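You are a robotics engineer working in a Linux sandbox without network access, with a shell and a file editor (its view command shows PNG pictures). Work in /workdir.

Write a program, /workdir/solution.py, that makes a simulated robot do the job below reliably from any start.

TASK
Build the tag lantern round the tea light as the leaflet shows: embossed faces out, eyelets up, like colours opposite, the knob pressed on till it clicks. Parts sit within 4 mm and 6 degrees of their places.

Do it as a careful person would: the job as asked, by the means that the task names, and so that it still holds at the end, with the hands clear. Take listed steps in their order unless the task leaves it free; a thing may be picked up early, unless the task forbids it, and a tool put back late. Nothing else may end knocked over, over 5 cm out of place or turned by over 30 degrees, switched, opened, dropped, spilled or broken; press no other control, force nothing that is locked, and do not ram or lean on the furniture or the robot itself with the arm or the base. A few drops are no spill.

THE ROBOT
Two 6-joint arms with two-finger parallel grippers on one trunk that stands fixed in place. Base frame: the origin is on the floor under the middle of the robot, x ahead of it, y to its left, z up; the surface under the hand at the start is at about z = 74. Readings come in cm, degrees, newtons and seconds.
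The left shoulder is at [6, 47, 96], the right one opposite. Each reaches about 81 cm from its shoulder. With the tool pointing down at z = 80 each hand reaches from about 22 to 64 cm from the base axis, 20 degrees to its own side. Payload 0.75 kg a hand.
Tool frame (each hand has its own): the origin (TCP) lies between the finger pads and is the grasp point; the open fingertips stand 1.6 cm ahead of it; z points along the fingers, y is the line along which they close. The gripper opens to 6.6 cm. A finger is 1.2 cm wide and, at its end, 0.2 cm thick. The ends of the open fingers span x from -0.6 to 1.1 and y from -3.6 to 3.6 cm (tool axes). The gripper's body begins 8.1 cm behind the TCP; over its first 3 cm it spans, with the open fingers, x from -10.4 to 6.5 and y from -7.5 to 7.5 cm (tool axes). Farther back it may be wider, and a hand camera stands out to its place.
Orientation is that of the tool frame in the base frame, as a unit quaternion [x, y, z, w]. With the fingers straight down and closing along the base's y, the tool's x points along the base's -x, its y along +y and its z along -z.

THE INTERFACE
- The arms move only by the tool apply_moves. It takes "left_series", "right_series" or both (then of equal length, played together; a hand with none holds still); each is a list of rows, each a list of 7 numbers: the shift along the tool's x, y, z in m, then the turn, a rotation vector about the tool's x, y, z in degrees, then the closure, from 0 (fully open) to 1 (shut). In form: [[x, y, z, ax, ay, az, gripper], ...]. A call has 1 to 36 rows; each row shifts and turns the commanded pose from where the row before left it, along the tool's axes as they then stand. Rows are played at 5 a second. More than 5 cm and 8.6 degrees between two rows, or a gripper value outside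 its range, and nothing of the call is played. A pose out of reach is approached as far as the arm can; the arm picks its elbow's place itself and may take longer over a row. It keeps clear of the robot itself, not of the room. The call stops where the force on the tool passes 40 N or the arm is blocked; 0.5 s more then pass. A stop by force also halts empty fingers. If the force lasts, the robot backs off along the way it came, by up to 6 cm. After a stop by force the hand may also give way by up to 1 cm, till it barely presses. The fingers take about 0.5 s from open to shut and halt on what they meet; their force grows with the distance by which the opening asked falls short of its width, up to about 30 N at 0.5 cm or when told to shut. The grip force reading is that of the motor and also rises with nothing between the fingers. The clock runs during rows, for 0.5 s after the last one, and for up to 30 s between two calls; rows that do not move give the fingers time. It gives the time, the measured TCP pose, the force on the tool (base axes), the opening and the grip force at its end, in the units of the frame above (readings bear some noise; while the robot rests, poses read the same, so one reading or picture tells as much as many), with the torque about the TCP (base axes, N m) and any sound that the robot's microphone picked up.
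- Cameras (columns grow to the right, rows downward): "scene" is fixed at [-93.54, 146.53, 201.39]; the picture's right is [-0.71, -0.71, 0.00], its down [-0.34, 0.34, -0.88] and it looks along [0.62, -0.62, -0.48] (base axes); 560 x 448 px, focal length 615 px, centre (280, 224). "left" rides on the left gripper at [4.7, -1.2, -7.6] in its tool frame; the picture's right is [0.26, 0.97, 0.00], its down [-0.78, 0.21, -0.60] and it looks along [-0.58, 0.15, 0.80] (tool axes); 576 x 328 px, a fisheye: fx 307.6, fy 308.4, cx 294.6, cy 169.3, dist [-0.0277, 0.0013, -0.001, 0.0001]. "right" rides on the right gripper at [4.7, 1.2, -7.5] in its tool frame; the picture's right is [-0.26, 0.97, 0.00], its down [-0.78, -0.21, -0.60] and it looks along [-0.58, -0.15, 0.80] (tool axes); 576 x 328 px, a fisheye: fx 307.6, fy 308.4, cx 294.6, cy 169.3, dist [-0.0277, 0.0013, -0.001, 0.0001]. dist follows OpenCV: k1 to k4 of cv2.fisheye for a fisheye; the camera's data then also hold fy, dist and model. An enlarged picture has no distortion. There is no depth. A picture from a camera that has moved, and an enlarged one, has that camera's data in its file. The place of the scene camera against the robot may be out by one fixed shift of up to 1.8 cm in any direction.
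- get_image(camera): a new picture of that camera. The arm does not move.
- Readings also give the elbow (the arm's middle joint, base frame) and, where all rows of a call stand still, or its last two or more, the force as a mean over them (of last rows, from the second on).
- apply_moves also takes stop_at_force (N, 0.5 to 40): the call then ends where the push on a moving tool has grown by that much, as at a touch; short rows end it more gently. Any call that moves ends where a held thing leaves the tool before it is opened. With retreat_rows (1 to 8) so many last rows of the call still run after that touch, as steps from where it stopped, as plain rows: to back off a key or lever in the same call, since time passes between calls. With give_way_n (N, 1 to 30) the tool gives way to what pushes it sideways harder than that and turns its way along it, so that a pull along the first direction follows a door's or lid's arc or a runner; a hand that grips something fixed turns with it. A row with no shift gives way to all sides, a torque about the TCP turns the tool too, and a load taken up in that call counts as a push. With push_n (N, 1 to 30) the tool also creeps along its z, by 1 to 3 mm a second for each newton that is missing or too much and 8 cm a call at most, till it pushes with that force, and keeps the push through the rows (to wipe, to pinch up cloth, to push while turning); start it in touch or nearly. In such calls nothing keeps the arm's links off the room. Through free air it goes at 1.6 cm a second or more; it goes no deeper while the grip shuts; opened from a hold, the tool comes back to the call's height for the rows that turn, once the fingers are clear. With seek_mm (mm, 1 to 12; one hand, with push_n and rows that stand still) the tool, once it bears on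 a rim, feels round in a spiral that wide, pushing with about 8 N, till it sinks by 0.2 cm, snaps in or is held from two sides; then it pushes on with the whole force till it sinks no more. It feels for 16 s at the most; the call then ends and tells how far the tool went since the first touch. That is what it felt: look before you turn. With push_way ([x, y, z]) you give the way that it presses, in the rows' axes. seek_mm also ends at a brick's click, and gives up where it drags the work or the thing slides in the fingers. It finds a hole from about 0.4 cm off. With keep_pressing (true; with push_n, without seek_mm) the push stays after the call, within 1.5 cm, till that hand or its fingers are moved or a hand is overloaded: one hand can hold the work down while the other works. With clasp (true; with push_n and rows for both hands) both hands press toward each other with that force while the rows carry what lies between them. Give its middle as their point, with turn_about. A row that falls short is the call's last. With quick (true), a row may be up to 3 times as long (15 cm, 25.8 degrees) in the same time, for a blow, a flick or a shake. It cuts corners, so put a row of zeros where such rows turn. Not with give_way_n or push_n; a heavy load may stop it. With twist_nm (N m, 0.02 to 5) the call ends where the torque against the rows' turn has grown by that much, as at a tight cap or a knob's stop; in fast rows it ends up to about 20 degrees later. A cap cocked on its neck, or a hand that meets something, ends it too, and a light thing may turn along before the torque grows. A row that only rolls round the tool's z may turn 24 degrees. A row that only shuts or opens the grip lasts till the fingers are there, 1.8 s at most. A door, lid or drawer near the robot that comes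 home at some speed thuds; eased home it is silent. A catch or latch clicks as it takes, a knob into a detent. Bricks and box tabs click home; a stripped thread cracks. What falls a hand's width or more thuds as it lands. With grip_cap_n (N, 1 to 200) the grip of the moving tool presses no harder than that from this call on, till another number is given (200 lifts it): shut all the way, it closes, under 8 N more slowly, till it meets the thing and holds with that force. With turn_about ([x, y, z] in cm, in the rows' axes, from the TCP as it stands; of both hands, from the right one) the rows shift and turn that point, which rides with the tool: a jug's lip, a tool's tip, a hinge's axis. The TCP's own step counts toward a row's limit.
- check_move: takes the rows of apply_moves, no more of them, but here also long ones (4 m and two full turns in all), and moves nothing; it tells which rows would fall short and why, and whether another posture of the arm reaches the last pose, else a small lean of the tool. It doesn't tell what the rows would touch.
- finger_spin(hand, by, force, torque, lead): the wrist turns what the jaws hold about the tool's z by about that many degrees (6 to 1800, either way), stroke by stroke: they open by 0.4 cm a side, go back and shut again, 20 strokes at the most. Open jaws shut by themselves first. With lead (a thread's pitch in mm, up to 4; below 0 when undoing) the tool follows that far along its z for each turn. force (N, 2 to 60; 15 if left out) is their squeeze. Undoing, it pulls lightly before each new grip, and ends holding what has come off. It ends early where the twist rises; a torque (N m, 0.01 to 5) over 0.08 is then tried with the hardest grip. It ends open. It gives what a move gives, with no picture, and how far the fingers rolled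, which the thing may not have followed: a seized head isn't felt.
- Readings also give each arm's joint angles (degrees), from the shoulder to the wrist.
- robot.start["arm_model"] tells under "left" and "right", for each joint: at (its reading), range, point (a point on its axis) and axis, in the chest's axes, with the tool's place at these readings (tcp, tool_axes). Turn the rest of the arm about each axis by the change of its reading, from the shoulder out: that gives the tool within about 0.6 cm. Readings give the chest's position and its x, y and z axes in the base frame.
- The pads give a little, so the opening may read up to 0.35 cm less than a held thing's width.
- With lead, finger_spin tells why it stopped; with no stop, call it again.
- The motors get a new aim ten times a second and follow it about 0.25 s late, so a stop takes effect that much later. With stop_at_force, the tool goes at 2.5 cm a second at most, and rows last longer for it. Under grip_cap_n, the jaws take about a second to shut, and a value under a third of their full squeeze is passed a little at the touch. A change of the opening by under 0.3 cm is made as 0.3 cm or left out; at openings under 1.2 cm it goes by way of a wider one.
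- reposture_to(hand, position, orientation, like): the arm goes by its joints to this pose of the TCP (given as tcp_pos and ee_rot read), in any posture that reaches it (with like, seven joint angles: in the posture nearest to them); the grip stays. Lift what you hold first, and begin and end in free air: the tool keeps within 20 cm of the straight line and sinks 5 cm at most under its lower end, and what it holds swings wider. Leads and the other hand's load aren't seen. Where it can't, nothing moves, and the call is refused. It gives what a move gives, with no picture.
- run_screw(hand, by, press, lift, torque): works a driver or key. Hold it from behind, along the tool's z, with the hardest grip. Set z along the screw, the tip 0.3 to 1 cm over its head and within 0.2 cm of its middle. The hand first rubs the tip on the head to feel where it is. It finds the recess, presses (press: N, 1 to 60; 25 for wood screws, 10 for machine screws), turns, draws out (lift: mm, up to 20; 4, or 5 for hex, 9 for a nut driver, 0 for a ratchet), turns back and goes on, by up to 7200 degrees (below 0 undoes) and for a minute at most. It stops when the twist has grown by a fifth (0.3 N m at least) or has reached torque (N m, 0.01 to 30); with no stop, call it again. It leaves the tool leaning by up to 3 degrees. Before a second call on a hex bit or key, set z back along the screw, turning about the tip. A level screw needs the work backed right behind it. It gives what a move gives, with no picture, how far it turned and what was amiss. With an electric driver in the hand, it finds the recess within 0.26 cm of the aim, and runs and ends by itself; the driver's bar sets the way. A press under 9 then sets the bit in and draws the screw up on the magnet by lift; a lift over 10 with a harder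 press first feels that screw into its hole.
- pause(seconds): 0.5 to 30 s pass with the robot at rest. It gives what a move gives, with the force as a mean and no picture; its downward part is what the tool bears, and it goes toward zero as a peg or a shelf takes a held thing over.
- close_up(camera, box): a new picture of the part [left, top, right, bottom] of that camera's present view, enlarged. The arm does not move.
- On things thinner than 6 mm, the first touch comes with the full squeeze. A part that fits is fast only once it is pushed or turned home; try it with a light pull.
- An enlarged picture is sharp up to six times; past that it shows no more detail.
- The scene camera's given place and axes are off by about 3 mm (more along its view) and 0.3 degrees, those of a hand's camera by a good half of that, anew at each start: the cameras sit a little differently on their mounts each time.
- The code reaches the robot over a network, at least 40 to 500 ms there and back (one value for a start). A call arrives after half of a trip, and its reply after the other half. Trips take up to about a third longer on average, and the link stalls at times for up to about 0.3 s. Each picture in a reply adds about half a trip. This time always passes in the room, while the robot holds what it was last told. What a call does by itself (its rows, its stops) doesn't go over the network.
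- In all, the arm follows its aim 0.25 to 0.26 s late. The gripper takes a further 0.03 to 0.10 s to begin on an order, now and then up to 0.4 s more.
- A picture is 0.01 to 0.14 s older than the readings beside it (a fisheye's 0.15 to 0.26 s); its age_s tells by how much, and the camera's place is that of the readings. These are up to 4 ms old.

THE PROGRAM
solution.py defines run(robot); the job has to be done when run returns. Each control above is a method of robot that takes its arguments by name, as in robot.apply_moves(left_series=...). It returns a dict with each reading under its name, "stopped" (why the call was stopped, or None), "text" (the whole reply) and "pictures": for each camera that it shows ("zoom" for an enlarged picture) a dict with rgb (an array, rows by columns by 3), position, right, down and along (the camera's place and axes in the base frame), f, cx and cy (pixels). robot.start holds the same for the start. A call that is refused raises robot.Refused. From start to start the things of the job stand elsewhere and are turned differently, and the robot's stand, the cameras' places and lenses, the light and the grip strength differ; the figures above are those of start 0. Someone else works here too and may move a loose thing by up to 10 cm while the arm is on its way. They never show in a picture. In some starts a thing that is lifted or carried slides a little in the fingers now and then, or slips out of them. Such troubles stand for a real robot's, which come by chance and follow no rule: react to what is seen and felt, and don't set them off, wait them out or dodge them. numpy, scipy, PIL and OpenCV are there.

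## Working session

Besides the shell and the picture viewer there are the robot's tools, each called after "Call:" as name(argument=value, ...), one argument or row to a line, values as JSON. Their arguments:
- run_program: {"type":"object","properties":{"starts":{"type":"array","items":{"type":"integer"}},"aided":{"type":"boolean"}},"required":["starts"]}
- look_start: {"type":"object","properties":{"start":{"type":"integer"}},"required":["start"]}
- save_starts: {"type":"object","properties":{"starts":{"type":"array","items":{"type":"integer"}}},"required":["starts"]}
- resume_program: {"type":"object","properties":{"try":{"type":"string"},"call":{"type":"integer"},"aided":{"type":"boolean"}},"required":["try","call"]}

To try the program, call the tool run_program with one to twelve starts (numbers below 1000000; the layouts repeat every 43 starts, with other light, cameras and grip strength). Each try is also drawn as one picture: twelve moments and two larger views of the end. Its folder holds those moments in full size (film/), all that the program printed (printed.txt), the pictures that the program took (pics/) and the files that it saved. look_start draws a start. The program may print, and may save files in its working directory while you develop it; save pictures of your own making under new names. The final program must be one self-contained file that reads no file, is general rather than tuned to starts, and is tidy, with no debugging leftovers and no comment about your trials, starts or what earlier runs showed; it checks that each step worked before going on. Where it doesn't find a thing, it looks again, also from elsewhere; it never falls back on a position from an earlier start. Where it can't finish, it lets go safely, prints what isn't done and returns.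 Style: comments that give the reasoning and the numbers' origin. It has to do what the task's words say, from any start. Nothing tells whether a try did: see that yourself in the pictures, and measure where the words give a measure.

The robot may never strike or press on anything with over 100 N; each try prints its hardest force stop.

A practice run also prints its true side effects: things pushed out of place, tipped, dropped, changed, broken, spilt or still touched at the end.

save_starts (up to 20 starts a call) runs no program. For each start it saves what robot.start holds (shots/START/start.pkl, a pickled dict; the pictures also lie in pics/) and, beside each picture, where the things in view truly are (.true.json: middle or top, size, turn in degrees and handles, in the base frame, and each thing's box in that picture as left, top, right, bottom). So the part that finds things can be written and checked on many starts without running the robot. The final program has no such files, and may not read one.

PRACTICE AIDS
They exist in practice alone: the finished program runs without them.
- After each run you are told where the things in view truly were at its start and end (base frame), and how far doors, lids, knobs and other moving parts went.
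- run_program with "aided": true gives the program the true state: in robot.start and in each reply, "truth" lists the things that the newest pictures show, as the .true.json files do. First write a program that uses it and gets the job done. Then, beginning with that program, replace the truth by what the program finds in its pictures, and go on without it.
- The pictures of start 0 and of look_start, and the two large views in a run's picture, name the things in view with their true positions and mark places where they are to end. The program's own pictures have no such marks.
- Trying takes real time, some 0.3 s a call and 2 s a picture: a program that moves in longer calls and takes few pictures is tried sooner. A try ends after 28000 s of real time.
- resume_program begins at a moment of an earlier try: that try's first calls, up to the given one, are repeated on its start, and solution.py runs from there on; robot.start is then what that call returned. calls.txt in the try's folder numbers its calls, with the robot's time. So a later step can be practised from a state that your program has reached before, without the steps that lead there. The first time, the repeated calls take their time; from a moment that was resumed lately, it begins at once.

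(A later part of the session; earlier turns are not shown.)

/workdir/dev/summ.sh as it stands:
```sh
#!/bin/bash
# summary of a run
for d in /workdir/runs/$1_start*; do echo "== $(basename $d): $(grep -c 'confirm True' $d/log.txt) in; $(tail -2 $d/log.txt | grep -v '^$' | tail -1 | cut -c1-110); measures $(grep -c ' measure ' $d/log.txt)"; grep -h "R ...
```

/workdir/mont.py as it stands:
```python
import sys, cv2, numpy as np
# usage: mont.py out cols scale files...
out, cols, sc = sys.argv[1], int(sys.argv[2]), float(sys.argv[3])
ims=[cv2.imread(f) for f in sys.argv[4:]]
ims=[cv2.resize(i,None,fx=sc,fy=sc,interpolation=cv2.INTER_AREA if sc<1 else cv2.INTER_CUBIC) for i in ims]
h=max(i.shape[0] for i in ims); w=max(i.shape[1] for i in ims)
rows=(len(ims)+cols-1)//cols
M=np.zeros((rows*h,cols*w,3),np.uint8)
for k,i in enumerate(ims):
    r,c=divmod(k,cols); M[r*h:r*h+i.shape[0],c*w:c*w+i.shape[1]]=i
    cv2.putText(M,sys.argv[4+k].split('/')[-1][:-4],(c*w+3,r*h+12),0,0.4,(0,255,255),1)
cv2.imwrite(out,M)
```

Call:
run_program(
  starts=[236,258,260,262,263,266,268,269,271,272,278,287],
  aided=true,
)

```text
start 236: the program ran to its end; ended at 1107 s after 744 calls; force stops 0; side effects: none; picture: runs/042_start236/film.png
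truly, at the start (base frame, cm): lantern foot middle [45.7, -6.9, 75.1], turned 159.0 degrees; battery tea light middle [45.9, 23.6, 76.6], turned -82.0 degrees; grooved post middle [54.9, 34.9, 81.5], turned -86.0 degrees; grooved post middle [55.3, 28.9, 81.5], turned -86.0 degrees; grooved post middle [55.7, 23.0, 81.5], turned -86.0 degrees; grooved post middle [56.2, 17.0, 81.5], turned -86.0 degrees; pink pierced tag middle [49.0, -23.0, 80.2], turned -90.0 degrees; teal pierced tag middle [49.0, -34.0, 80.2], turned -90.0 degrees; pink pierced tag middle [55.0, -34.0, 80.2], turned -90.0 degrees; teal pierced tag middle [55.0, -23.0, 80.2], turned -90.0 degrees; lantern top frame middle [40.6, 34.8, 76.1], turned -21.0 degrees; copper roof middle [31.6, -42.8, 77.1], turned 80.0 degrees; roof knob middle [39.7, -30.8, 75.9], turned -98.0 degrees; lantern tag board middle [45.0, -28.5, 75.5], turned -90.0 degrees; lantern post board middle [47.1, 25.3, 75.1], turned -86.0 degrees; lantern leaflet middle [74.1, 6.7, 87.3], turned -88.0 degrees
truly, at the end (base frame, cm): lantern foot middle [35.0, -6.0, 75.1], turned -170.0 degrees; grooved post middle [31.4, -3.4, 81.3], turned -170.0 degrees; grooved post middle [37.6, -2.3, 81.3], turned -170.0 degrees; grooved post middle [32.5, -9.7, 81.3], turned -170.0 degrees; grooved post middle [38.7, -8.5, 81.3], turned -170.0 degrees; teal pierced tag middle [35.6, -9.1, 81.6], turned 10.0 degrees; pink pierced tag middle [31.9, -6.6, 81.6], turned -80.0 degrees; teal pierced tag middle [34.5, -2.9, 81.6], turned -170.0 degrees; lantern top frame middle [35.1, -6.0, 87.7], turned -80.0 degrees; copper roof middle [35.2, -6.1, 90.0], turned 100.0 degrees; roof knob middle [35.2, -6.1, 92.9], turned -62.0 degrees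; lantern tag board middle [44.7, -28.5, 75.5], turned -90.0 degrees; lantern post board middle [46.5, 25.2, 75.1], turned -87.0 degrees

start 258: the program ran to its end; ended at 1091 s after 723 calls; force stops 0; side effects: none; picture: runs/042_start258/film.png
truly, at the start (base frame, cm): lantern foot middle [44.9, -7.2, 75.1], turned 161.0 degrees; battery tea light middle [33.1, 18.2, 76.6], turned -55.0 degrees; grooved post middle [55.2, 28.2, 81.5], turned -96.0 degrees; grooved post middle [54.5, 22.2, 81.5], turned -96.0 degrees; grooved post middle [53.9, 16.3, 81.5], turned -96.0 degrees; grooved post middle [53.2, 10.3, 81.5], turned -96.0 degrees; pink pierced tag middle [49.0, -28.0, 80.2], turned -90.0 degrees; teal pierced tag middle [49.0, -39.0, 80.2], turned -90.0 degrees; pink pierced tag middle [55.0, -39.0, 80.2], turned -90.0 degrees; teal pierced tag middle [55.0, -28.0, 80.2], turned -90.0 degrees; lantern top frame middle [44.8, 21.8, 75.8], turned 118.0 degrees; copper roof middle [41.0, -21.5, 77.4], turned 120.0 degrees; roof knob middle [52.1, -34.2, 75.9], turned -27.0 degrees; lantern post board middle [45.8, 20.2, 75.1], turned -96.0 degrees; lantern tag board middle [45.0, -33.5, 75.5], turned -90.0 degrees
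truly, at the end (base frame, cm): lantern foot middle [36.3, -5.7, 75.1], turned -169.0 degrees; battery tea light middle [36.4, -5.6, 77.5], turned -55.0 degrees; grooved post middle [32.6, -3.2, 81.3], turned -169.0 degrees; grooved post middle [38.9, -2.0, 81.3], turned -169.0 degrees; grooved post middle [33.8, -9.4, 81.3], turned -169.0 degrees; grooved post middle [40.0, -8.3, 81.3], turned -169.0 degrees; teal pierced tag middle [36.9, -8.8, 81.6], turned 11.0 degrees; pink pierced tag middle [33.3, -6.3, 81.6], turned -80.0 degrees; teal pierced tag middle [35.8, -2.6, 81.6], turned -169.0 degrees; lantern top frame middle [36.3, -5.7, 87.7], turned 100.0 degrees; copper roof middle [36.4, -5.7, 90.0], turned 100.0 degrees; roof knob middle [36.4, -5.7, 92.9], turned 10.0 degrees; lantern tag board middle [44.4, -33.5, 75.5], turned -91.0 degrees; lantern post board middle [45.5, 20.2, 75.1], turned -97.0 degrees

start 260: the program ran to its end; ended at 2037 s after 1382 calls; force stops 0; side effects: none; picture: runs/042_start260/film.png
truly, at the start (base frame, cm): lantern foot middle [51.3, 2.6, 75.1], turned -148.0 degrees; battery tea light middle [39.8, 12.5, 76.3], turned 160.0 degrees; grooved post middle [53.5, 35.5, 81.5], turned -90.0 degrees; grooved post middle [53.5, 29.5, 81.5], turned -90.0 degrees; grooved post middle [53.5, 23.5, 81.5], turned -90.0 degrees; grooved post middle [53.5, 17.5, 81.5], turned -90.0 degrees; pink pierced tag middle [48.7, -20.9, 80.2], turned -85.0 degrees; teal pierced tag middle [49.7, -31.8, 80.2], turned -85.0 degrees; pink pierced tag middle [55.7, -31.3, 80.2], turned -85.0 degrees; teal pierced tag middle [54.7, -20.4, 80.2], turned -85.0 degrees; lantern top frame middle [46.8, 29.5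, 75.8], turned -88.0 degrees; copper roof middle [34.1, -16.1, 77.5], turned -107.0 degrees; roof knob middle [44.0, -43.1, 75.1], turned 13.0 degrees; lantern tag board middle [45.2, -26.7, 75.5], turned -85.0 degrees
truly, at the end (base frame, cm): lantern foot middle [35.5, -6.8, 75.1], turned -170.0 degrees; grooved post middle [31.8, -4.3, 81.3], turned -170.0 degrees; grooved post middle [38.0, -3.1, 81.3], turned -170.0 degrees; grooved post middle [32.9, -10.5, 81.3], turned -169.0 degrees; grooved post middle [39.1, -9.4, 81.3], turned -170.0 degrees; pink pierced tag middle [36.1, -10.0, 81.6], turned 10.0 degrees; pink pierced tag middle [34.9, -3.7, 81.6], turned -169.0 degrees; teal pierced tag middle [32.4, -7.4, 81.6], turned -80.0 degrees; lantern top frame middle [35.5, -6.8, 87.7], turned -170.0 degrees; copper roof middle [35.6, -6.9, 90.0], turned -170.0 degrees; roof knob middle [35.6, -6.9, 92.9], turned 19.0 degrees; lantern post board middle [44.9, 26.6, 75.1], turned -90.0 degrees; lantern tag board middle [45.1, -26.7, 75.5], turned -85.0 degrees
tag: the tag won't go in; trying again
tag: the tag won't go in; trying again
tag: the tag won't go in; trying again

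start 262: the program ran to its end; ended at 1175 s after 681 calls; force stops 0; side effects: none; picture: runs/042_start262/film.png
truly, at the start (base frame, cm): lantern foot middle [50.0, -4.3, 75.1], turned -173.0 degrees; battery tea light middle [34.0, 12.8, 76.3], turned -173.0 degrees; grooved post middle [56.7, 34.2, 81.5], turned -95.0 degrees; grooved post middle [56.2, 28.2, 81.5], turned -95.0 degrees; grooved post middle [55.7, 22.2, 81.5], turned -95.0 degrees; grooved post middle [55.2, 16.2, 81.5], turned -95.0 degrees; pink pierced tag middle [48.7, -21.8, 80.2], turned -95.0 degrees; teal pierced tag middle [47.7, -32.8, 80.2], turned -95.0 degrees; pink pierced tag middle [53.7, -33.3, 80.2], turned -95.0 degrees; teal pierced tag middle [54.7, -22.3, 80.2], turned -95.0 degrees; lantern top frame middle [48.5, 31.7, 76.0], turned -24.0 degrees; copper roof middle [30.3, -19.5, 77.1], turned -179.0 degrees; roof knob middle [40.0, -29.0, 75.9], turned 149.0 degrees; lantern tag board middle [44.2, -26.9, 75.5], turned -95.0 degrees; lantern post board middle [47.5, 25.9, 75.1], turned -95.0 degrees
truly, at the end (base frame, cm): lantern foot middle [34.9, -5.8, 75.1], turned -170.0 degrees; battery tea light middle [35.0, -5.9, 77.5], turned -180.0 degrees; grooved post middle [31.3, -3.2, 81.3], turned -170.0 degrees; grooved post middle [37.6, -2.2, 81.3], turned -170.0 degrees; grooved post middle [32.3, -9.5, 81.3], turned -170.0 degrees; grooved post middle [38.6, -8.4, 81.3], turned -170.0 degrees; teal pierced tag middle [35.5, -8.9, 81.6], turned 10.0 degrees; pink pierced tag middle [31.9, -6.4, 81.6], turned -80.0 degrees; teal pierced tag middle [34.4, -2.8, 81.6], turned -170.0 degrees; lantern top frame middle [35.0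, -5.8, 87.7], turned -80.0 degrees; copper roof middle [35.0, -5.9, 90.0], turned -170.0 degrees; roof knob middle [35.0, -5.9, 92.9], turned -167.0 degrees; lantern tag board middle [44.2, -26.9, 75.5], turned -95.0 degrees; lantern post board middle [47.1, 25.7, 75.1], turned -95.0 degrees

start 263: the program ran to its end; ended at 1341 s after 818 calls; force stops 0; side effects: none; picture: runs/042_start263/film.png
truly, at the start (base frame, cm): lantern foot middle [55.5, -6.5, 75.1], turned 133.0 degrees; battery tea light middle [50.5, 10.0, 76.6], turned -52.0 degrees; grooved post middle [60.8, 28.2, 81.5], turned -89.0 degrees; grooved post middle [60.9, 22.2, 81.5], turned -89.0 degrees; grooved post middle [60.9, 16.2, 81.5], turned -89.0 degrees; grooved post middle [61.0, 10.2, 81.5], turned -89.0 degrees; pink pierced tag middle [54.3, -25.6, 80.2], turned -88.0 degrees; teal pierced tag middle [54.7, -36.6, 80.2], turned -88.0 degrees; pink pierced tag middle [60.7, -36.4, 80.2], turned -88.0 degrees; teal pierced tag middle [60.3, -25.4, 80.2], turned -88.0 degrees; lantern top frame middle [49.1, 28.1, 76.0], turned 152.0 degrees; copper roof middle [37.0, -41.5, 77.3], turned -67.0 degrees; roof knob middle [46.4, -35.5, 75.9], turned 127.0 degrees; lantern tag board middle [50.5, -31.3, 75.5], turned -88.0 degrees
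truly, at the end (base frame, cm): lantern foot middle [37.5, -7.0, 75.1], turned 100.0 degrees; battery tea light middle [37.6, -7.0, 77.5], turned -63.0 degrees; grooved post middle [33.9, -4.4, 81.3], turned -170.0 degrees; grooved post middle [40.1, -3.3, 81.3], turned -170.0 degrees; grooved post middle [34.9, -10.7, 81.3], turned -170.0 degrees; grooved post middle [41.2, -9.6, 81.3], turned -170.0 degrees; teal pierced tag middle [38.1, -10.1, 81.6], turned 10.0 degrees; pink pierced tag middle [34.4, -7.6, 81.6], turned -80.0 degrees; teal pierced tag middle [37.0, -3.9, 81.6], turned -170.0 degrees; lantern top frame middle [37.5, -7.0, 87.7], turned 100.0 degrees; copper roof middle [37.6, -7.0, 90.0], turned -80.0 degrees; roof knob middle [37.6, -7.1, 92.9], turned 164.0 degrees; lantern tag board middle [50.2, -31.3, 75.5], turned -88.0 degrees; lantern post board middle [52.1, 19.2, 75.1], turned -89.0 degrees

start 266: the program ran to its end; ended at 1316 s after 763 calls; force stops 0; side effects: none; picture: runs/042_start266/film.png
truly, at the start (base frame, cm): lantern foot middle [42.7, -2.7, 75.1], turned -85.0 degrees; battery tea light middle [57.3, 16.8, 76.6], turned -106.0 degrees; grooved post middle [53.0, 32.0, 81.5], turned -90.0 degrees; grooved post middle [52.9, 26.0, 81.5], turned -90.0 degrees; grooved post middle [52.9, 20.0, 81.5], turned -90.0 degrees; grooved post middle [52.8, 14.0, 81.5], turned -90.0 degrees; pink pierced tag middle [49.7, -22.6, 80.2], turned -90.0 degrees; teal pierced tag middle [49.6, -33.6, 80.2], turned -90.0 degrees; pink pierced tag middle [55.6, -33.6, 80.2], turned -90.0 degrees; teal pierced tag middle [55.7, -22.6, 80.2], turned -90.0 degrees; lantern top frame middle [40.8, 32.3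, 76.1], turned -109.0 degrees; copper roof middle [34.1, -16.4, 77.4], turned -83.0 degrees; roof knob middle [46.2, -32.1, 75.9], turned -11.0 degrees; lantern tag board middle [45.6, -28.0, 75.5], turned -90.0 degrees; lantern post board middle [44.4, 23.1, 75.1], turned -90.0 degrees; lantern leaflet middle [73.3, -6.2, 87.3], turned -93.0 degrees
truly, at the end (base frame, cm): lantern foot middle [35.8, -5.7, 75.1], turned -82.0 degrees; grooved post middle [32.3, -2.9, 81.3], turned -172.0 degrees; grooved post middle [38.5, -2.1, 81.3], turned -172.0 degrees; grooved post middle [33.1, -9.2, 81.3], turned -83.0 degrees; grooved post middle [39.4, -8.4, 81.3], turned -172.0 degrees; teal pierced tag middle [36.3, -8.8, 81.6], turned 7.0 degrees; pink pierced tag middle [32.7, -6.1, 81.6], turned -83.0 degrees; teal pierced tag middle [35.4, -2.5, 81.6], turned -172.0 degrees; lantern top frame middle [35.8, -5.7, 87.7], turned 7.0 degrees; copper roof middle [35.8, -5.8, 90.0], turned -83.0 degrees; roof knob middle [35.8, -5.8, 92.9], turned 24.0 degrees; lantern tag board middle [45.0, -28.1, 75.5], turned -91.0 degrees; lantern post board middle [44.2, 23.1, 75.1], turned -90.0 degrees

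start 268: the program ran to its end; ended at 1334 s after 860 calls; force stops 0; side effects: none; picture: runs/042_start268/film.png
truly, at the start (base frame, cm): lantern foot middle [38.7, -4.3, 75.1], turned 88.0 degrees; battery tea light middle [45.4, 23.1, 76.6], turned 59.0 degrees; grooved post middle [56.0, 34.8, 81.5], turned -86.0 degrees; grooved post middle [56.4, 28.8, 81.5], turned -86.0 degrees; grooved post middle [56.8, 22.9, 81.5], turned -86.0 degrees; grooved post middle [57.2, 16.9, 81.5], turned -86.0 degrees; pink pierced tag middle [49.0, -23.0, 80.2], turned -90.0 degrees; teal pierced tag middle [49.0, -34.0, 80.2], turned -90.0 degrees; pink pierced tag middle [55.0, -34.0, 80.2], turned -90.0 degrees; teal pierced tag middle [55.0, -23.0, 80.2], turned -90.0 degrees; lantern top frame middle [42.3, 37.7, 75.6], turned -155.0 degrees; copper roof middle [33.8, -32.2, 77.5], turned -159.0 degrees; roof knob middle [42.0, -48.1, 75.0], turned -7.0 degrees; lantern tag board middle [45.0, -28.5, 75.5], turned -90.0 degrees
truly, at the end (base frame, cm): lantern foot middle [36.6, -5.9, 75.1], turned 100.0 degrees; grooved post middle [32.9, -3.4, 81.3], turned -170.0 degrees; grooved post middle [39.1, -2.2, 81.3], turned -170.0 degrees; grooved post middle [34.0, -9.6, 81.3], turned -170.0 degrees; grooved post middle [40.2, -8.5, 81.3], turned -170.0 degrees; teal pierced tag middle [37.2, -9.0, 81.6], turned 10.0 degrees; pink pierced tag middle [33.5, -6.5, 81.6], turned -80.0 degrees; teal pierced tag middle [36.0, -2.8, 81.6], turned -170.0 degrees; lantern top frame middle [36.6, -5.9, 87.7], turned 10.0 degrees; copper roof middle [36.7, -5.9, 90.0], turned -170.0 degrees; roof knob middle [36.7, -5.9, 92.9], turned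 -16.0 degrees; lantern tag board middle [44.8, -28.5, 75.5], turned -90.0 degrees; lantern post board middle [48.1, 25.3, 75.1], turned -86.0 degrees
frame: the frame has slipped out of the fingers; trying again

start 269: the program ran to its end; ended at 1390 s after 728 calls; force stops 0; side effects: none; picture: runs/042_start269/film.png
truly, at the start (base frame, cm): lantern foot middle [51.2, -3.2, 75.1], turned -156.0 degrees; battery tea light middle [48.5, 17.7, 76.6], turned -167.0 degrees; grooved post middle [55.3, 29.7, 81.5], turned -94.0 degrees; grooved post middle [54.8, 23.8, 81.5], turned -94.0 degrees; grooved post middle [54.3, 17.8, 81.5], turned -94.0 degrees; grooved post middle [53.9, 11.8, 81.5], turned -94.0 degrees; pink pierced tag middle [48.4, -27.8, 80.2], turned -88.0 degrees; teal pierced tag middle [48.8, -38.8, 80.2], turned -88.0 degrees; pink pierced tag middle [54.8, -38.6, 80.2], turned -88.0 degrees; teal pierced tag middle [54.4, -27.6, 80.2], turned -88.0 degrees; lantern top frame middle [45.9, 32.0, 75.8], turned -20.0 degrees; copper roof middle [35.4, -19.6, 77.2], turned 76.0 degrees; roof knob middle [44.7, -42.3, 75.9], turned 135.0 degrees; lantern tag board middle [44.6, -33.5, 75.5], turned -88.0 degrees; inking leaflet middle [68.1, 86.0, 85.3], turned -90.0 degrees
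truly, at the end (base frame, cm): lantern foot middle [35.2, -6.0, 75.1], turned -168.0 degrees; grooved post middle [31.5, -3.5, 81.3], turned -168.0 degrees; grooved post middle [37.7, -2.2, 81.3], turned -168.0 degrees; grooved post middle [32.8, -9.7, 81.3], turned -169.0 degrees; grooved post middle [39.0, -8.4, 81.3], turned -168.0 degrees; teal pierced tag middle [35.9, -9.1, 81.6], turned 12.0 degrees; pink pierced tag middle [32.2, -6.6, 81.6], turned -78.0 degrees; teal pierced tag middle [34.6, -2.8, 81.6], turned -169.0 degrees; lantern top frame middle [35.3, -5.9, 87.7], turned 12.0 degrees; copper roof middle [35.3, -6.0, 90.0], turned 12.0 degrees; roof knob middle [35.3, -6.0, 92.9], turned 171.0 degrees; lantern tag board middle [44.3, -33.5, 75.5], turned -88.0 degrees; lantern post board middle [45.7, 21.6, 75.1], turned -95.0 degrees

start 271: the program ran to its end; ended at 1263 s after 744 calls; force stops 0; side effects: none; picture: runs/042_start271/film.png
truly, at the start (base frame, cm): lantern foot middle [51.8, -7.7, 75.1], turned 50.0 degrees; battery tea light middle [30.7, 28.4, 76.4], turned 61.0 degrees; grooved post middle [53.0, 26.4, 81.5], turned -91.0 degrees; grooved post middle [52.9, 20.4, 81.5], turned -91.0 degrees; grooved post middle [52.8, 14.4, 81.5], turned -91.0 degrees; grooved post middle [52.7, 8.4, 81.5], turned -91.0 degrees; pink pierced tag middle [48.4, -27.7, 80.2], turned -91.0 degrees; teal pierced tag middle [48.3, -38.7, 80.2], turned -91.0 degrees; pink pierced tag middle [54.3, -38.8, 80.2], turned -91.0 degrees; teal pierced tag middle [54.4, -27.8, 80.2], turned -91.0 degrees; lantern top frame middle [43.3, 28.0, 75.9], turned 51.0 degrees; copper roof middle [32.8, -32.6, 77.5], turned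 88.0 degrees; roof knob middle [40.2, -41.3, 75.9], turned 143.0 degrees; lantern post board middle [44.3, 17.5, 75.1], turned -91.0 degrees; lantern tag board middle [44.4, -33.2, 75.5], turned -91.0 degrees; lantern leaflet middle [77.3, -4.2, 87.3], turned -101.0 degrees
truly, at the end (base frame, cm): lantern foot middle [35.9, -6.4, 75.1], turned 10.0 degrees; battery tea light middle [36.0, -6.5, 77.5], turned 125.0 degrees; grooved post middle [32.3, -3.8, 81.3], turned -170.0 degrees; grooved post middle [33.4, -10.0, 81.3], turned -170.0 degrees; grooved post middle [39.6, -9.0, 81.3], turned -170.0 degrees; teal pierced tag middle [36.5, -9.5, 81.6], turned 9.0 degrees; pink pierced tag middle [32.9, -7.0, 81.6], turned -80.0 degrees; teal pierced tag middle [35.5, -3.3, 81.6], turned -170.0 degrees; lantern top frame middle [36.0, -6.4, 87.7], turned 100.0 degrees; copper roof middle [36.1, -6.4, 90.0], turned 100.0 degrees; roof knob middle [36.1, -6.4, 92.9], turned -178.0 degrees; lantern tag board middle [44.0, -33.2, 75.5], turned -91.0 degrees; lantern post board middle [43.8, 17.6, 75.1], turned -91.0 degrees

start 272: the program ran to its end; ended at 1265 s after 815 calls; force stops 0; side effects: none; picture: runs/042_start272/film.png
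truly, at the start (base frame, cm): lantern foot middle [44.6, 0.4, 75.1], turned -73.0 degrees; battery tea light middle [33.8, 32.6, 76.4], turned -16.0 degrees; grooved post middle [56.2, 34.4, 81.5], turned -93.0 degrees; grooved post middle [55.9, 28.4, 81.5], turned -93.0 degrees; grooved post middle [55.6, 22.4, 81.5], turned -93.0 degrees; grooved post middle [55.2, 16.4, 81.5], turned -93.0 degrees; pink pierced tag middle [49.8, -23.2, 80.2], turned -93.0 degrees; teal pierced tag middle [49.2, -34.2, 80.2], turned -93.0 degrees; pink pierced tag middle [55.2, -34.5, 80.2], turned -93.0 degrees; teal pierced tag middle [55.8, -23.5, 80.2], turned -93.0 degrees; lantern top frame middle [44.0, 34.4, 76.0], turned -17.0 degrees; copper roof middle [30.7, -34.3, 77.1], turned 101.0 degrees; roof knob middle [41.7, -39.6, 75.9], turned 121.0 degrees; lantern tag board middle [45.5, -28.5, 75.5], turned -93.0 degrees; lantern post board middle [47.2, 25.9, 75.1], turned -93.0 degrees
truly, at the end (base frame, cm): lantern foot middle [35.3, -5.4, 75.1], turned -81.0 degrees; battery tea light middle [35.4, -5.5, 77.5], turned 41.0 degrees; grooved post middle [31.7, -2.8, 81.3], turned -171.0 degrees; grooved post middle [38.0, -1.8, 81.3], turned -171.0 degrees; grooved post middle [32.7, -9.1, 81.3], turned -171.0 degrees; grooved post middle [39.0, -8.0, 81.3], turned -171.0 degrees; teal pierced tag middle [35.9, -8.6, 81.6], turned 9.0 degrees; pink pierced tag middle [32.2, -5.9, 81.6], turned -81.0 degrees; teal pierced tag middle [34.9, -2.3, 81.6], turned -171.0 degrees; lantern top frame middle [35.4, -5.4, 87.7], turned 9.0 degrees; copper roof middle [35.4, -5.4, 90.0], turned 99.0 degrees; roof knob middle [35.4, -5.4, 92.9], turned 163.0 degrees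; lantern tag board middle [44.8, -28.5, 75.5], turned -93.0 degrees; lantern post board middle [46.7, 25.7, 75.1], turned -93.0 degrees

start 278: the program ran to its end; ended at 1077 s after 707 calls; force stops 0; side effects: none; picture: runs/042_start278/film.png
truly, at the start (base frame, cm): lantern foot middle [45.1, -3.3, 75.1], turned -25.0 degrees; battery tea light middle [53.5, 10.3, 76.6], turned 106.0 degrees; grooved post middle [62.7, 28.5, 81.5], turned -102.0 degrees; grooved post middle [61.5, 22.6, 81.5], turned -102.0 degrees; grooved post middle [60.2, 16.8, 81.5], turned -102.0 degrees; grooved post middle [58.9, 10.9, 81.5], turned -102.0 degrees; pink pierced tag middle [54.0, -28.0, 80.2], turned -90.0 degrees; teal pierced tag middle [54.0, -39.0, 80.2], turned -90.0 degrees; pink pierced tag middle [60.0, -39.0, 80.2], turned -90.0 degrees; teal pierced tag middle [60.0, -28.0, 80.2], turned -90.0 degrees; lantern top frame middle [50.2, 22.3, 75.9], turned -125.0 degrees; copper roof middle [35.4, -45.3, 77.1], turned 97.0 degrees; roof knob middle [45.1, -37.4, 75.9], turned 5.0 degrees; lantern tag board middle [50.0, -33.5, 75.5], turned -90.0 degrees
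truly, at the end (base frame, cm): lantern foot middle [37.1, -7.3, 75.1], turned 9.0 degrees; grooved post middle [33.4, -4.7, 81.3], turned -171.0 degrees; grooved post middle [39.7, -3.7, 81.3], turned -171.0 degrees; grooved post middle [34.5, -10.9, 81.3], turned -171.0 degrees; grooved post middle [40.7, -9.9, 81.3], turned -171.0 degrees; teal pierced tag middle [37.6, -10.4, 81.6], turned 9.0 degrees; pink pierced tag middle [33.9, -7.8, 81.6], turned -81.0 degrees; teal pierced tag middle [36.6, -4.2, 81.6], turned -171.0 degrees; lantern top frame middle [37.1, -7.3, 87.7], turned 99.0 degrees; copper roof middle [37.2, -7.4, 90.0], turned -81.0 degrees; roof knob middle [37.2, -7.4, 92.9], turned 15.0 degrees; lantern tag board middle [49.7, -33.5, 75.5], turned -90.0 degrees; lantern post board middle [52.5, 21.5, 75.1], turned -103.0 degrees

start 287: the program ran to its end; ended at 1322 s after 805 calls; force stops 0; side effects: none; picture: runs/042_start287/film.png
truly, at the start (base frame, cm): lantern foot middle [39.1, -8.3, 75.1], turned -149.0 degrees; battery tea light middle [44.4, 2.9, 76.6], turned 143.0 degrees; grooved post middle [55.0, 25.2, 81.5], turned -85.0 degrees; grooved post middle [55.6, 19.2, 81.5], turned -85.0 degrees; grooved post middle [56.1, 13.2, 81.5], turned -85.0 degrees; grooved post middle [56.6, 7.3, 81.5], turned -85.0 degrees; pink pierced tag middle [47.4, -31.3, 80.2], turned -87.0 degrees; teal pierced tag middle [48.1, -42.2, 80.2], turned -87.0 degrees; pink pierced tag middle [54.1, -41.9, 80.2], turned -87.0 degrees; teal pierced tag middle [53.4, -30.9, 80.2], turned -87.0 degrees; lantern top frame middle [41.1, 26.8, 75.8], turned 16.0 degrees; copper roof middle [32.4, -26.5, 77.5], turned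 -178.0 degrees; roof knob middle [38.4, -52.9, 75.1], turned 154.0 degrees; lantern tag board middle [43.8, -37.0, 75.5], turned -87.0 degrees; inking leaflet middle [68.1, 81.0, 85.3], turned -90.0 degrees
truly, at the end (base frame, cm): lantern foot middle [34.6, -14.6, 75.1], turned -171.0 degrees; grooved post middle [31.0, -11.9, 81.3], turned -81.0 degrees; grooved post middle [37.3, -11.0, 81.3], turned -171.0 degrees; grooved post middle [32.0, -18.2, 81.3], turned 99.0 degrees; grooved post middle [38.2, -17.2, 81.3], turned 99.0 degrees; teal pierced tag middle [35.1, -17.7, 81.6], turned 9.0 degrees; pink pierced tag middle [31.6, -15.1, 81.6], turned -81.0 degrees; teal pierced tag middle [34.2, -11.5, 81.6], turned -171.0 degrees; lantern top frame middle [34.7, -14.5, 87.7], turned -172.0 degrees; copper roof middle [34.6, -14.6, 90.0], turned 98.0 degrees; roof knob middle [34.6, -14.6, 92.9], turned 75.0 degrees; lantern tag board middle [43.7, -37.0, 75.5], turned -87.0 degrees; lantern post board middle [47.1, 15.6, 75.1], turned -85.0 degrees
tea light: the foot isn't where it should be; trying again
```

```bash
cd /workdir && dev/summ.sh 042 140 4; grep -c "inspect False" runs/042*/log.txt | tr '\n' ' '; echo; grep -n "plan right tag\|measure.*grooves\|lined up\|dipped\|RECOVER\|confirm" runs/042_start260/log.txt | cut -c1-260 | awk 'NR>20' | head -60
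```

```text
== 042_start236: 12 in;  744  812s ALL DONE; measures 38
740:snap 
== 042_start258: 12 in;  723  786s ALL DONE; measures 34
719:snap 
== 042_start260: 12 in; 1382 1414s ALL DONE; measures 108
 576  671s !! RECOVER tag Trouble("the tag won't go in") ['keep_trying:234', '<lambda>:222', 'place:259', 'insert:339']
 813  928s !! RECOVER tag Trouble("the tag won't go in") ['keep_trying:234', '<lambda>:222', 'place:259', 'insert:339']
1010 1091s !! RECOVER tag Trouble("the tag won't go in") ['keep_trying:234', '<lambda>:222', 'place:259', 'insert:339']
1378:snap 
== 042_start262: 12 in;  681  793s ALL DONE; measures 32
677:snap 
== 042_start263: 12 in;  818  882s ALL DONE; measures 40
814:snap 
== 042_start266: 12 in;  763  867s ALL DONE; measures 36
  77   96s plan NONE tea light
  77   96s plan NONE tea light
  77   96s plan NONE tea light
  77   96s plan NONE tea light
759:snap 
== 042_start268: 12 in;  860  927s ALL DONE; measures 46
 623  708s !! RECOVER frame Slipped('the frame has slipped out of the fingers') ['keep_trying:234', '<lambda>:222', 'place:258', 'lift:187',
 735  839s plan NONE knob
 735  839s plan NONE knob
856:snap 
== 042_start269: 12 in;  728  873s ALL DONE; measures 36
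724:snap 
== 042_start271: 12 in;  744  834s ALL DONE; measures 36
740:snap 
== 042_start272: 12 in;  815  866s ALL DONE; measures 40
 630  678s confirm False [ 0.07 -0.07  0.72] [ 0.2  0.2 -0.2] [  0.7 828. ] frame at [35.26 -5.04 88.42] yaw 10 tilt 0.3 | err [-0.14  0.36 
811:snap 
== 042_start278: 12 in;  707  813s ALL DONE; measures 37
703:snap 
== 042_start287: 12 in;  805  866s ALL DONE; measures 36
  96  111s !! RECOVER tea light Lost("the foot isn't where it should be") ['keep_trying:234', '<lambda>:222', 'place:259', 'insert:332', 'me
 103  122s plan NONE tea light
 148  161s plan NONE post
 148  161s plan NONE post
801:snap 
runs/042_start236/log.txt:0 runs/042_start258/log.txt:0 runs/042_start260/log.txt:1 runs/042_start262/log.txt:1 runs/042_start263/log.txt:0 runs/042_start266/log.txt:0 runs/042_start268/log.txt:0 runs/042_start269/log.txt:0 runs/042_start271/log.txt:1 runs/042_start272/log.txt:0 runs/042_start278/log.txt:0 runs/042_start287/log.txt:0 
166: 444  498s   dipped rel [-0.12  0.19 -0.68] [0.7 0.7 0.1] F [-5.0, -8.2, -1.2]
168: 448  505s   measure rel [-0.04  0.68 -0.65] [0.7 0.7 0.1] grooves [[0.05, -4.35], [0.05, 3.08]] own/side 0.87/224 0.77/130 sup [0.91, 0.96, 0.95, 0.62, 0.93, 0.84] pads [-0.02  0.01 -0.06] [-0.  -0.1 -0.1] tops [[1.2, -0.18], [-0.04, -0.05]]
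171: 453  517s   measure rel [-0.07  0.15  1.26] [ 0.8  0.5 -0.3] grooves [[0.12, -3.41], [0.08, 3.04]] own/side 0.92/238 0.93/109 sup [0.91, 0.95, 0.91, 0.32, 0.91, 0.93] pads [-0.02  0.01 -0.07] [-0.1  0.  -0. ] tops [[0.1, -0.06], [-0.06, 0.0]]
174: 459  525s   measure rel [0.03 0.13 0.41] [-0.1 -0.2  0.6] grooves [[-0.06, -3.34], [-0.0, 3.09]] own/side 0.92/236 0.76/129 sup [0.93, 0.98, 0.92, 0.35, 0.91, 0.86] pads [-0.03  0.01 -0.04] [-0.  -0.1 -0.1] tops [[0.07, -0.1], [-0.07, 0.01]]
175: 469  529s   lined up [[0.2, 0.6], [0.1, 0.6]] rel [0.08 0.   0.52] [-0.2 -0.4  0. ]
176: 470  530s   dipped rel [-0.02  0.14 -0.7 ] [0.6 0.4 0.1] F [-3.8, -6.2, -0.7]
178: 474  540s   measure rel [-0.01  0.7  -0.7 ] [0.6 0.4 0.4] grooves [[-0.01, -4.4], [0.04, 3.09]] own/side 0.88/224 0.81/131 sup [0.9, 0.96, 0.94, 0.65, 0.9, 0.86] pads [-0.02  0.02 -0.06] [-0.  -0.1 -0.1] tops [[1.27, -0.18], [-0.02, 0.01]]
181: 479  550s   measure rel [0.02 0.21 1.37] [ 0.7  0.2 -0.1] grooves [[0.0, -3.41], [-0.01, 2.95]] own/side 0.88/238 0.92/105 sup [0.92, 0.97, 0.91, 0.35, 0.89, 0.9] pads [-0.02  0.01 -0.07] [-0.1  0.  -0. ] tops [[0.08, -0.1], [0.02, 0.0]]
184: 485  559s   measure rel [ 0.05 -0.09  0.51] [-0.2 -0.2 -0.2] grooves [[-0.04, -3.07], [-0.07, 3.27]] own/side 0.90/236 0.77/123 sup [0.93, 0.97, 0.91, 0.36, 0.88, 0.86] pads [-0.02  0.01 -0.06] [-0.  -0.1 -0.1] tops [[0.07, -0.09], [0.02, 0.01]]
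185: 497  564s   lined up [[-0.4, 1.0], [-0.3, 1.0]] rel [0.02 0.04 0.47] [-0.2 -0.3 -0. ]
186: 498  565s   dipped rel [-0.07  0.21 -0.85] [ 0.9  0.6 -0. ] F [-6.5, -8.6, -2.0]
188: 502  573s   measure rel [-0.05  0.7  -0.8 ] [ 0.9  0.6 -0. ] grooves [[0.06, -4.41], [0.06, 3.09]] own/side 0.87/220 0.78/129 sup [0.91, 0.97, 0.96, 0.64, 0.93, 0.84] pads [-0.02  0.02 -0.06] [-0.  -0.1 -0.1] tops [[1.23, -0.14], [-0.08, -0.01]]
191: 507  582s   measure rel [0.08 0.22 1.57] [ 1.   0.2 -0.4] grooves [[-0.04, -3.43], [-0.09, 2.91]] own/side 0.87/238 0.92/101 sup [0.92, 0.95, 0.93, 0.35, 0.9, 0.88] pads [-0.02  0.01 -0.08] [-0.1  0.  -0. ] tops [[0.06, -0.07], [0.02, 0.0]]
194: 513  592s   measure rel [ 0.02 -0.06  0.41] [-0.3 -0.1  0.1] grooves [[-0.02, -3.11], [-0.02, 3.27]] own/side 0.91/236 0.70/126 sup [0.92, 0.95, 0.92, 0.4, 0.89, 0.84] pads [-0.01  0.02 -0.12] [-0.  -0.1 -0.1] tops [[0.11, -0.09], [0.02, 0.0]]
195: 518  595s   lined up [[0.5, 0.6], [0.5, 0.6]] rel [0.1  0.01 0.43] [-0.2 -0.3 -0. ]
196: 519  596s   dipped rel [-0.03  0.16 -0.73] [ 0.6  0.7 -0. ] F [-3.5, -5.9, -0.7]
198: 523  605s   measure rel [-0.03  0.67 -0.72] [ 0.7  0.6 -0.1] grooves [[0.05, -4.33], [0.03, 3.08]] own/side 0.89/224 0.80/126 sup [0.91, 0.97, 0.97, 0.65, 0.91, 0.86] pads [-0.02  0.02 -0.07] [-0.  -0.1 -0.1] tops [[1.23, -0.11], [0.02, 0.0]]
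201: 528  613s   measure rel [-0.    0.06  1.52] [ 0.7  0.6 -0.5] grooves [[0.06, -3.25], [-0.0, 3.07]] own/side 0.90/238 0.91/100 sup [0.93, 0.95, 0.96, 0.35, 0.89, 0.9] pads [-0.02  0.01 -0.08] [-0.1  0.  -0. ] tops [[0.05, -0.05], [0.02, 0.0]]
204: 534  623s   measure rel [0.09 0.07 0.19] [-0.  -0.   0.3] grooves [[-0.1, -3.26], [-0.07, 3.13]] own/side 0.94/236 0.70/130 sup [0.91, 0.97, 0.92, 0.41, 0.89, 0.85] pads [-0.02  0.01 -0.05] [-0.  -0.1 -0. ] tops [[0.11, -0.1], [0.02, 0.0]]
205: 549  631s   lined up [[-0.7, -0.4], [-0.7, -0.4]] rel [-0.04 -0.07  0.27] [-0.3 -0.  -0.1]
206: 550  632s   dipped rel [-0.15  0.05 -0.87] [ 0.6  0.8 -0.1] F [-4.5, -5.5, -0.6]
208: 554  638s   measure rel [-0.03  0.73 -0.84] [0.7 0.8 0.3] grooves [[0.02, -4.49], [0.06, 3.15]] own/side 0.91/222 0.80/130 sup [0.92, 0.97, 0.97, 0.73, 0.93, 0.87] pads [-0.02  0.02 -0.07] [-0.  -0.1 -0.1] tops [[1.47, -0.22], [0.02, -0.05]]
211: 559  646s   measure rel [-0.14  0.07  1.49] [ 0.8  0.7 -0.4] grooves [[0.2, -3.29], [0.15, 3.08]] own/side 0.88/238 0.93/101 sup [0.92, 0.96, 0.97, 0.37, 0.88, 0.89] pads [-0.02  0.01 -0.07] [-0.1  0.  -0. ] tops [[0.09, -0.07], [0.02, 0.0]]
214: 565  654s   measure rel [ 0.05 -0.03  0.21] [-0.2 -0.1  0.4] grooves [[-0.07, -3.14], [-0.03, 3.22]] own/side 0.93/236 0.73/129 sup [0.93, 0.94, 0.92, 0.42, 0.9, 0.86] pads [-0.03  0.02 -0.05] [ 0.  -0.1 -0.1] tops [[0.09, -0.09], [0.02, 0.0]]
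215: 570  657s   lined up [[0.4, -0.2], [0.5, -0.2]] rel [ 0.08 -0.05  0.34] [-0.2 -0.3 -0.1]
216: 571  658s   dipped rel [-0.04  0.01 -0.7 ] [ 0.4  0.4 -0.1] F [-3.3, -3.6, 0.0]
218: 575  669s   measure rel [-0.03  0.62 -0.7 ] [ 0.6  0.3 -0.2] grooves [[0.05, -4.28], [0.02, 3.14]] own/side 0.89/226 0.79/134 sup [0.91, 0.97, 0.97, 0.68, 0.91, 0.85] pads [-0.02  0.02 -0.08] [-0.  -0.1 -0.1] tops [[1.23, -0.09], [0.02, 0.0]]
220: 576  671s !! RECOVER tag Trouble("the tag won't go in") ['keep_trying:234', '<lambda>:222', 'place:259', 'insert:339']
223: 578  674s plan right tag pick lean 1 toward -146 x [-0.98 -0.2   0.01] seat lean 0 toward -159 x [-0.98 -0.21  0.  ] [34.92 -4.03 76.2 ] tilt 0 q [ 56.  36.  44.   1. 100.  40.] [56. 38. 70.  0. 71. 39.]
225: 586  688s   measure rel [-0.49 -0.63  1.88] [0.  0.1 1.2] grooves [[0.45, -2.57], [0.58, 3.81]] own/side 0.90/235 0.69/120 sup [0.85, 0.92, 0.84, 0.31, 0.82, 0.83] pads [-0.02  0.01 -0.05] [-0.  -0.1 -0.1] tops [[0.1, -0.0], [0.01, -0.0]]
228: 592  696s   measure rel [0.1  0.   0.57] [-0.2 -0.1  0.5] grooves [[-0.13, -3.15], [-0.08, 3.16]] own/side 0.91/236 0.84/162 sup [0.9, 0.94, 0.89, 0.38, 0.91, 0.88] pads [-0.02  0.01 -0.05] [ 0.  -0.2 -0. ] tops [[0.02, -0.08], [0.01, 0.0]]
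229: 597  699s   lined up [[0.0, 0.3], [0.0, 0.3]] rel [ 0.05 -0.02  0.42] [-0.3 -0.3 -0. ]
230: 598  700s   dipped rel [-0.21  0.29 -0.91] [ 1.   0.9 -0. ] F [-5.7, -8.5, -1.2]
232: 602  713s   measure rel [-0.08  0.11 -0.89] [ 1.   0.8 -0.2] grooves [[0.1, -3.35], [0.07, 3.1]] own/side 0.88/216 0.72/171 sup [0.89, 0.95, 0.88, 0.43, 0.95, 0.81] pads [-0.03  0.01 -0.05] [-0.  -0.1 -0.1] tops [[-0.01, -0.13], [-0.18, -0.06]]
240: 612  731s   measure rel [-0.06  0.23 -7.09] [-0.1 -0.1 -0. ] grooves [[0.07, -3.64], [0.07, 3.22]] own/side 0.88/104 0.68/146 sup [0.92, 0.96, 0.89, 0.46, 0.83, 0.76] pads [-0.05  0.01  0.05] [-0.  -0.  -0.2] tops [[0.63, -0.04], [0.01, -0.04]]
243: 617  742s   measure rel [0.07 0.08 1.3 ] [-0.1 -0.3  0.3] grooves [[-0.09, -3.26], [-0.07, 3.11]] own/side 0.89/236 0.82/138 sup [0.9, 0.92, 0.89, 0.46, 0.93, 0.87] pads [-0.02  0.02 -0.09] [-0.  -0.1 -0.1] tops [[0.07, -0.05], [0.0, -0.02]]
246: 623  750s   measure rel [-0.11 -0.09  0.08] [-0.2  0.3  0.1] grooves [[0.11, -3.08], [0.12, 3.27]] own/side 0.91/236 0.81/164 sup [0.9, 0.95, 0.88, 0.48, 0.92, 0.87] pads [-0.02  0.02 -0.06] [ 0.  -0.2 -0.1] tops [[0.06, -0.05], [0.01, -0.02]]
247: 635  756s   lined up [[-0.3, -1.1], [-0.3, -1.1]] rel [-0.   -0.13  0.23] [-0.4 -0.1 -0. ]
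248: 636  756s   dipped rel [-0.22  0.08 -0.89] [0.5 0.9 0.1] F [-6.4, -8.3, -1.5]
250: 640  767s   measure rel [-0.1   0.35 -0.9 ] [ 0.6  0.9 -0.8] grooves [[0.16, -3.77], [0.07, 3.13]] own/side 0.89/222 0.74/169 sup [0.89, 0.95, 0.92, 0.5, 0.9, 0.83] pads [-0.03  0.01 -0.04] [-0.  -0.1 -0.1] tops [[0.65, -0.09], [0.01, -0.15]]
253: 645  778s   measure rel [-0.24  0.12  1.42] [0.7 1.  0.2] grooves [[0.28, -3.35], [0.3, 3.05]] own/side 0.92/236 0.85/134 sup [0.9, 0.92, 0.89, 0.47, 0.92, 0.9] pads [-0.02  0.02 -0.08] [-0.  -0.1 -0.1] tops [[0.11, -0.07], [0.0, -0.01]]
256: 651  786s   measure rel [-0.12 -0.12  0.18] [-0.3  0.2 -0.3] grooves [[0.14, -3.05], [0.1, 3.3]] own/side 0.89/236 0.84/159 sup [0.91, 0.95, 0.86, 0.5, 0.93, 0.87] pads [-0.03  0.02 -0.06] [ 0.  -0.2 -0.1] tops [[0.05, -0.04], [0.0, -0.0]]
257: 668  794s   lined up [[0.1, -0.6], [0.2, -0.6]] rel [ 0.08 -0.11  0.48] [-0.5 -0.4 -0.1]
258: 669  794s   dipped rel [ 0.   -0.04 -0.6 ] [0.2 0.2 0. ] F [0.3, 0.8, 1.9]
260: 673  802s   measure rel [ 0.02  0.23 -0.6 ] [0.2 0.3 0.6] grooves [[-0.05, -3.65], [0.01, 3.25]] own/side 0.88/226 0.78/163 sup [0.89, 0.94, 0.9, 0.47, 0.93, 0.83] pads [-0.02  0.02 -0.1 ] [ 0.  -0.2 -0.1] tops [[0.65, -0.11], [0.0, -0.0]]
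263: 678  812s   measure rel [ 0.02 -0.03  1.23] [0.2 0.2 0.3] grooves [[-0.02, -3.18], [0.0, 3.23]] own/side 0.87/236 0.82/134 sup [0.89, 0.92, 0.9, 0.46, 0.91, 0.85] pads [-0.02  0.02 -0.07] [-0.  -0.1 -0.1] tops [[0.13, -0.07], [0.0, -0.0]]
266: 684  819s   measure rel [-0.02 -0.1   0.21] [-0.1  0.  -0.3] grooves [[0.04, -3.07], [0.01, 3.28]] own/side 0.87/236 0.82/159 sup [0.89, 0.94, 0.88, 0.5, 0.91, 0.85] pads [-0.02  0.02 -0.06] [ 0.  -0.2 -0.1] tops [[0.06, -0.03], [0.01, -0.0]]
267: 700  826s   lined up [[0.4, 0.4], [0.5, 0.4]] rel [ 0.1  -0.01  0.42] [-0.2 -0.3 -0.1]
268: 701  827s   dipped rel [-0.08  0.15 -0.86] [ 0.8  0.6 -0.1] F [-4.2, -5.7, -1.6]
270: 705  835s   measure rel [-0.04  0.42 -0.84] [0.8 0.6 0.4] grooves [[0.02, -3.9], [0.07, 3.11]] own/side 0.88/220 0.75/169 sup [0.9, 0.95, 0.9, 0.49, 0.9, 0.82] pads [-0.03  0.01 -0.05] [-0.  -0.1 -0.1] tops [[0.71, -0.11], [-0.06, -0.01]]
273: 710  841s   measure rel [0.03 0.15 1.21] [0.8 0.3 0. ] grooves [[-0.01, -3.37], [-0.01, 3.02]] own/side 0.88/236 0.83/137 sup [0.91, 0.92, 0.89, 0.45, 0.93, 0.86] pads [-0.02  0.01 -0.06] [-0.  -0.1 -0.1] tops [[0.1, -0.05], [-0.0, -0.01]]
276: 716  846s   measure rel [-0.01 -0.13  0.42] [-0.2  0.  -0.2] grooves [[0.03, -3.03], [-0.0, 3.3]] own/side 0.87/236 0.86/153 sup [0.9, 0.94, 0.87, 0.5, 0.92, 0.87] pads [-0.02  0.02 -0.07] [ 0.  -0.2 -0.1] tops [[0.03, -0.02], [0.0, -0.01]]
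277: 721  849s   lined up [[-0.2, 0.6], [-0.2, 0.6]] rel [-0.    0.05  0.11] [-0.1 -0.2 -0. ]
278: 722  849s   dipped rel [-0.02  0.06 -0.52] [0.3 0.2 0.1] F [0.8, 0.0, 3.6]
280: 726  856s   measure rel [ 0.    0.32 -0.52] [0.4 0.1 0.2] grooves [[-0.01, -3.71], [0.01, 3.12]] own/side 0.91/226 0.76/164 sup [0.88, 0.94, 0.88, 0.54, 0.92, 0.85] pads [-0.02  0.02 -0.08] [ 0.  -0.2 -0.1] tops [[0.57, -0.04], [-0.0, -0.01]]
283: 731  863s   measure rel [0.05 0.08 1.36] [ 0.4 -0.   0.1] grooves [[-0.06, -3.28], [-0.05, 3.1]] own/side 0.88/236 0.84/134 sup [0.9, 0.92, 0.86, 0.44, 0.93, 0.86] pads [-0.02  0.02 -0.08] [-0.  -0.1 -0.1] tops [[0.09, -0.03], [-0.0, -0.01]]
286: 737  868s   measure rel [-0.07 -0.02  0.22] [ 0.   0.3 -0.1] grooves [[0.09, -3.15], [0.07, 3.19]] own/side 0.91/236 0.83/160 sup [0.89, 0.93, 0.87, 0.51, 0.9, 0.88] pads [-0.02  0.02 -0.07] [ 0.  -0.2 -0.1] tops [[0.03, -0.01], [-0.0, -0.01]]
287: 749  873s   lined up [[0.4, 1.1], [0.4, 1.1]] rel [0.1  0.06 0.49] [-0.1 -0.5 -0. ]
288: 750  874s   dipped rel [ 0.03  0.17 -0.62] [ 0.7  0.3 -0. ] F [-3.6, -3.7, 0.6]
290: 754  879s   measure rel [ 0.07  0.39 -0.59] [0.9 0.2 0.5] grooves [[-0.09, -3.84], [-0.04, 3.09]] own/side 0.88/226 0.77/168 sup [0.9, 0.94, 0.89, 0.5, 0.92, 0.83] pads [-0.02  0.02 -0.07] [-0.  -0.1 -0.1] tops [[0.61, -0.07], [-0.08, 0.0]]
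```

```bash
cd /workdir/runs/042_start260 && ls v04[4-7]*_m_tag.jpg v06[0-4]*_m_tag.jpg | tr '\n' ' '; python ../../mont.py /tmp/a.png 1 0.85 v0459*_m_tag.jpg v0474*_m_tag.jpg v0640*_m_tag.jpg; grep -n "confirm" log.txt | cut -c1-200
```

```text
v0448_057_m_tag.jpg v0453_058_m_tag.jpg v0459_059_m_tag.jpg v0474_060_m_tag.jpg v0479_061_m_tag.jpg v0602_075_m_tag.jpg v0612_076_m_tag.jpg v0617_077_m_tag.jpg v0623_078_m_tag.jpg v0640_079_m_tag.jpg v0645_080_m_tag.jpg 58: 152  176s confirm True [ 0.07 -0.07  0.09] [0.7 0.1 0.6] [  0.78 198.  ] tea light at [35.79 -6.75 77.59] yaw 11 tilt 0.7 | err [-0.21  0.25  0.09] yaw 24 true tilt 0
73: 190  209s confirm True [-0.02 -0.02 -0.03] [ 0.  -0.   0.3] [  0.91 820.  ] post at [39.13 -9.48 81.27] yaw 100 tilt 0.0 | err [-0.37  0.22 -0.03] yaw 1 true tilt 0
88: 228  250s confirm True [-0.01  0.01 -0.02] [ 0.1  0.1 -0.7] [  0.83 898.  ] post at [ 32.92 -10.31  81.28] yaw 99 tilt 0.2 | err [-0.18  0.39 -0.02] yaw -0 true tilt 0
110: 279  306s confirm True [-0.    0.   -0.02] [ 0.   0.  -0.3] [  0.83 898.  ] post at [38.01 -3.11 81.28] yaw 100 tilt 0.0 | err [-0.09  0.09 -0.02] yaw 0 true tilt 0
125: 318  358s confirm True [-0.03  0.02  0.  ] [ 0.1  0.  -0.6] [  0.9 902. ] post at [31.68 -3.99 81.3 ] yaw 100 tilt 0.1 | err [-0.12  0.31  0.  ] yaw -0 true tilt 0
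419:1054 1131s confirm True [-0.06  0.14  0.01] [ 0.7  0.6 -0.2] [  0.91 194.  ] tag at [34.62 -3.33 81.61] yaw 100 tilt 0.9 | err [-0.28  0.47  0.01] yaw 0 true tilt 90
445:1111 1180s confirm True [0.08 0.17 0.08] [0.9 0.2 0.9] [  0.65 122.  ] tag at [36.02 -9.78 81.68] yaw -79 tilt 0.9 | err [-0.08  0.12  0.08] yaw 0 true tilt 90
472:1169 1232s confirm True [-0.35 -0.11  0.03] [-0.   1.5 -0.2] [  0.89 132.  ] tag at [32.44 -6.88 81.63] yaw -170 tilt 1.5 | err [0.04 0.52 0.03] yaw 0 true tilt 90
498:1234 1287s confirm True [ 0.79 -0.06  0.07] [-1.1 -4.2 -0.6] [ 0.94 92.  ] tag at [38.63 -6.08 81.66] yaw 10 tilt 4.3 | err [0.03 0.22 0.06] yaw -0 true tilt 90
514:1271 1317s confirm True [-0.03  0.04  0.09] [-0.2  0.  -0.1] [   0.9 1040. ] frame at [35.15 -6.87 87.79] yaw 10 tilt 0.2 | err [-0.25 -0.07  0.09] yaw 0 true tilt 0
528:1311 1353s confirm True [ 0.28 -0.09 -0.  ] [-0.1  0.1 -0.1] [  0.77 902.  ] roof at [35.25 -7.05 89.78] yaw 9 tilt 0.2 | err [-0.25 -0.15 -0.22] yaw -1 true tilt 0
546:1360 1396s confirm True [-0.   -0.03  0.14] [-0.3 -0.6 -0.9] [  0.86 200.  ] knob at [35.27 -6.88 93.05] yaw 9 tilt 0.7 | err [-0.33  0.02  0.05] yaw -10 true tilt 0
```

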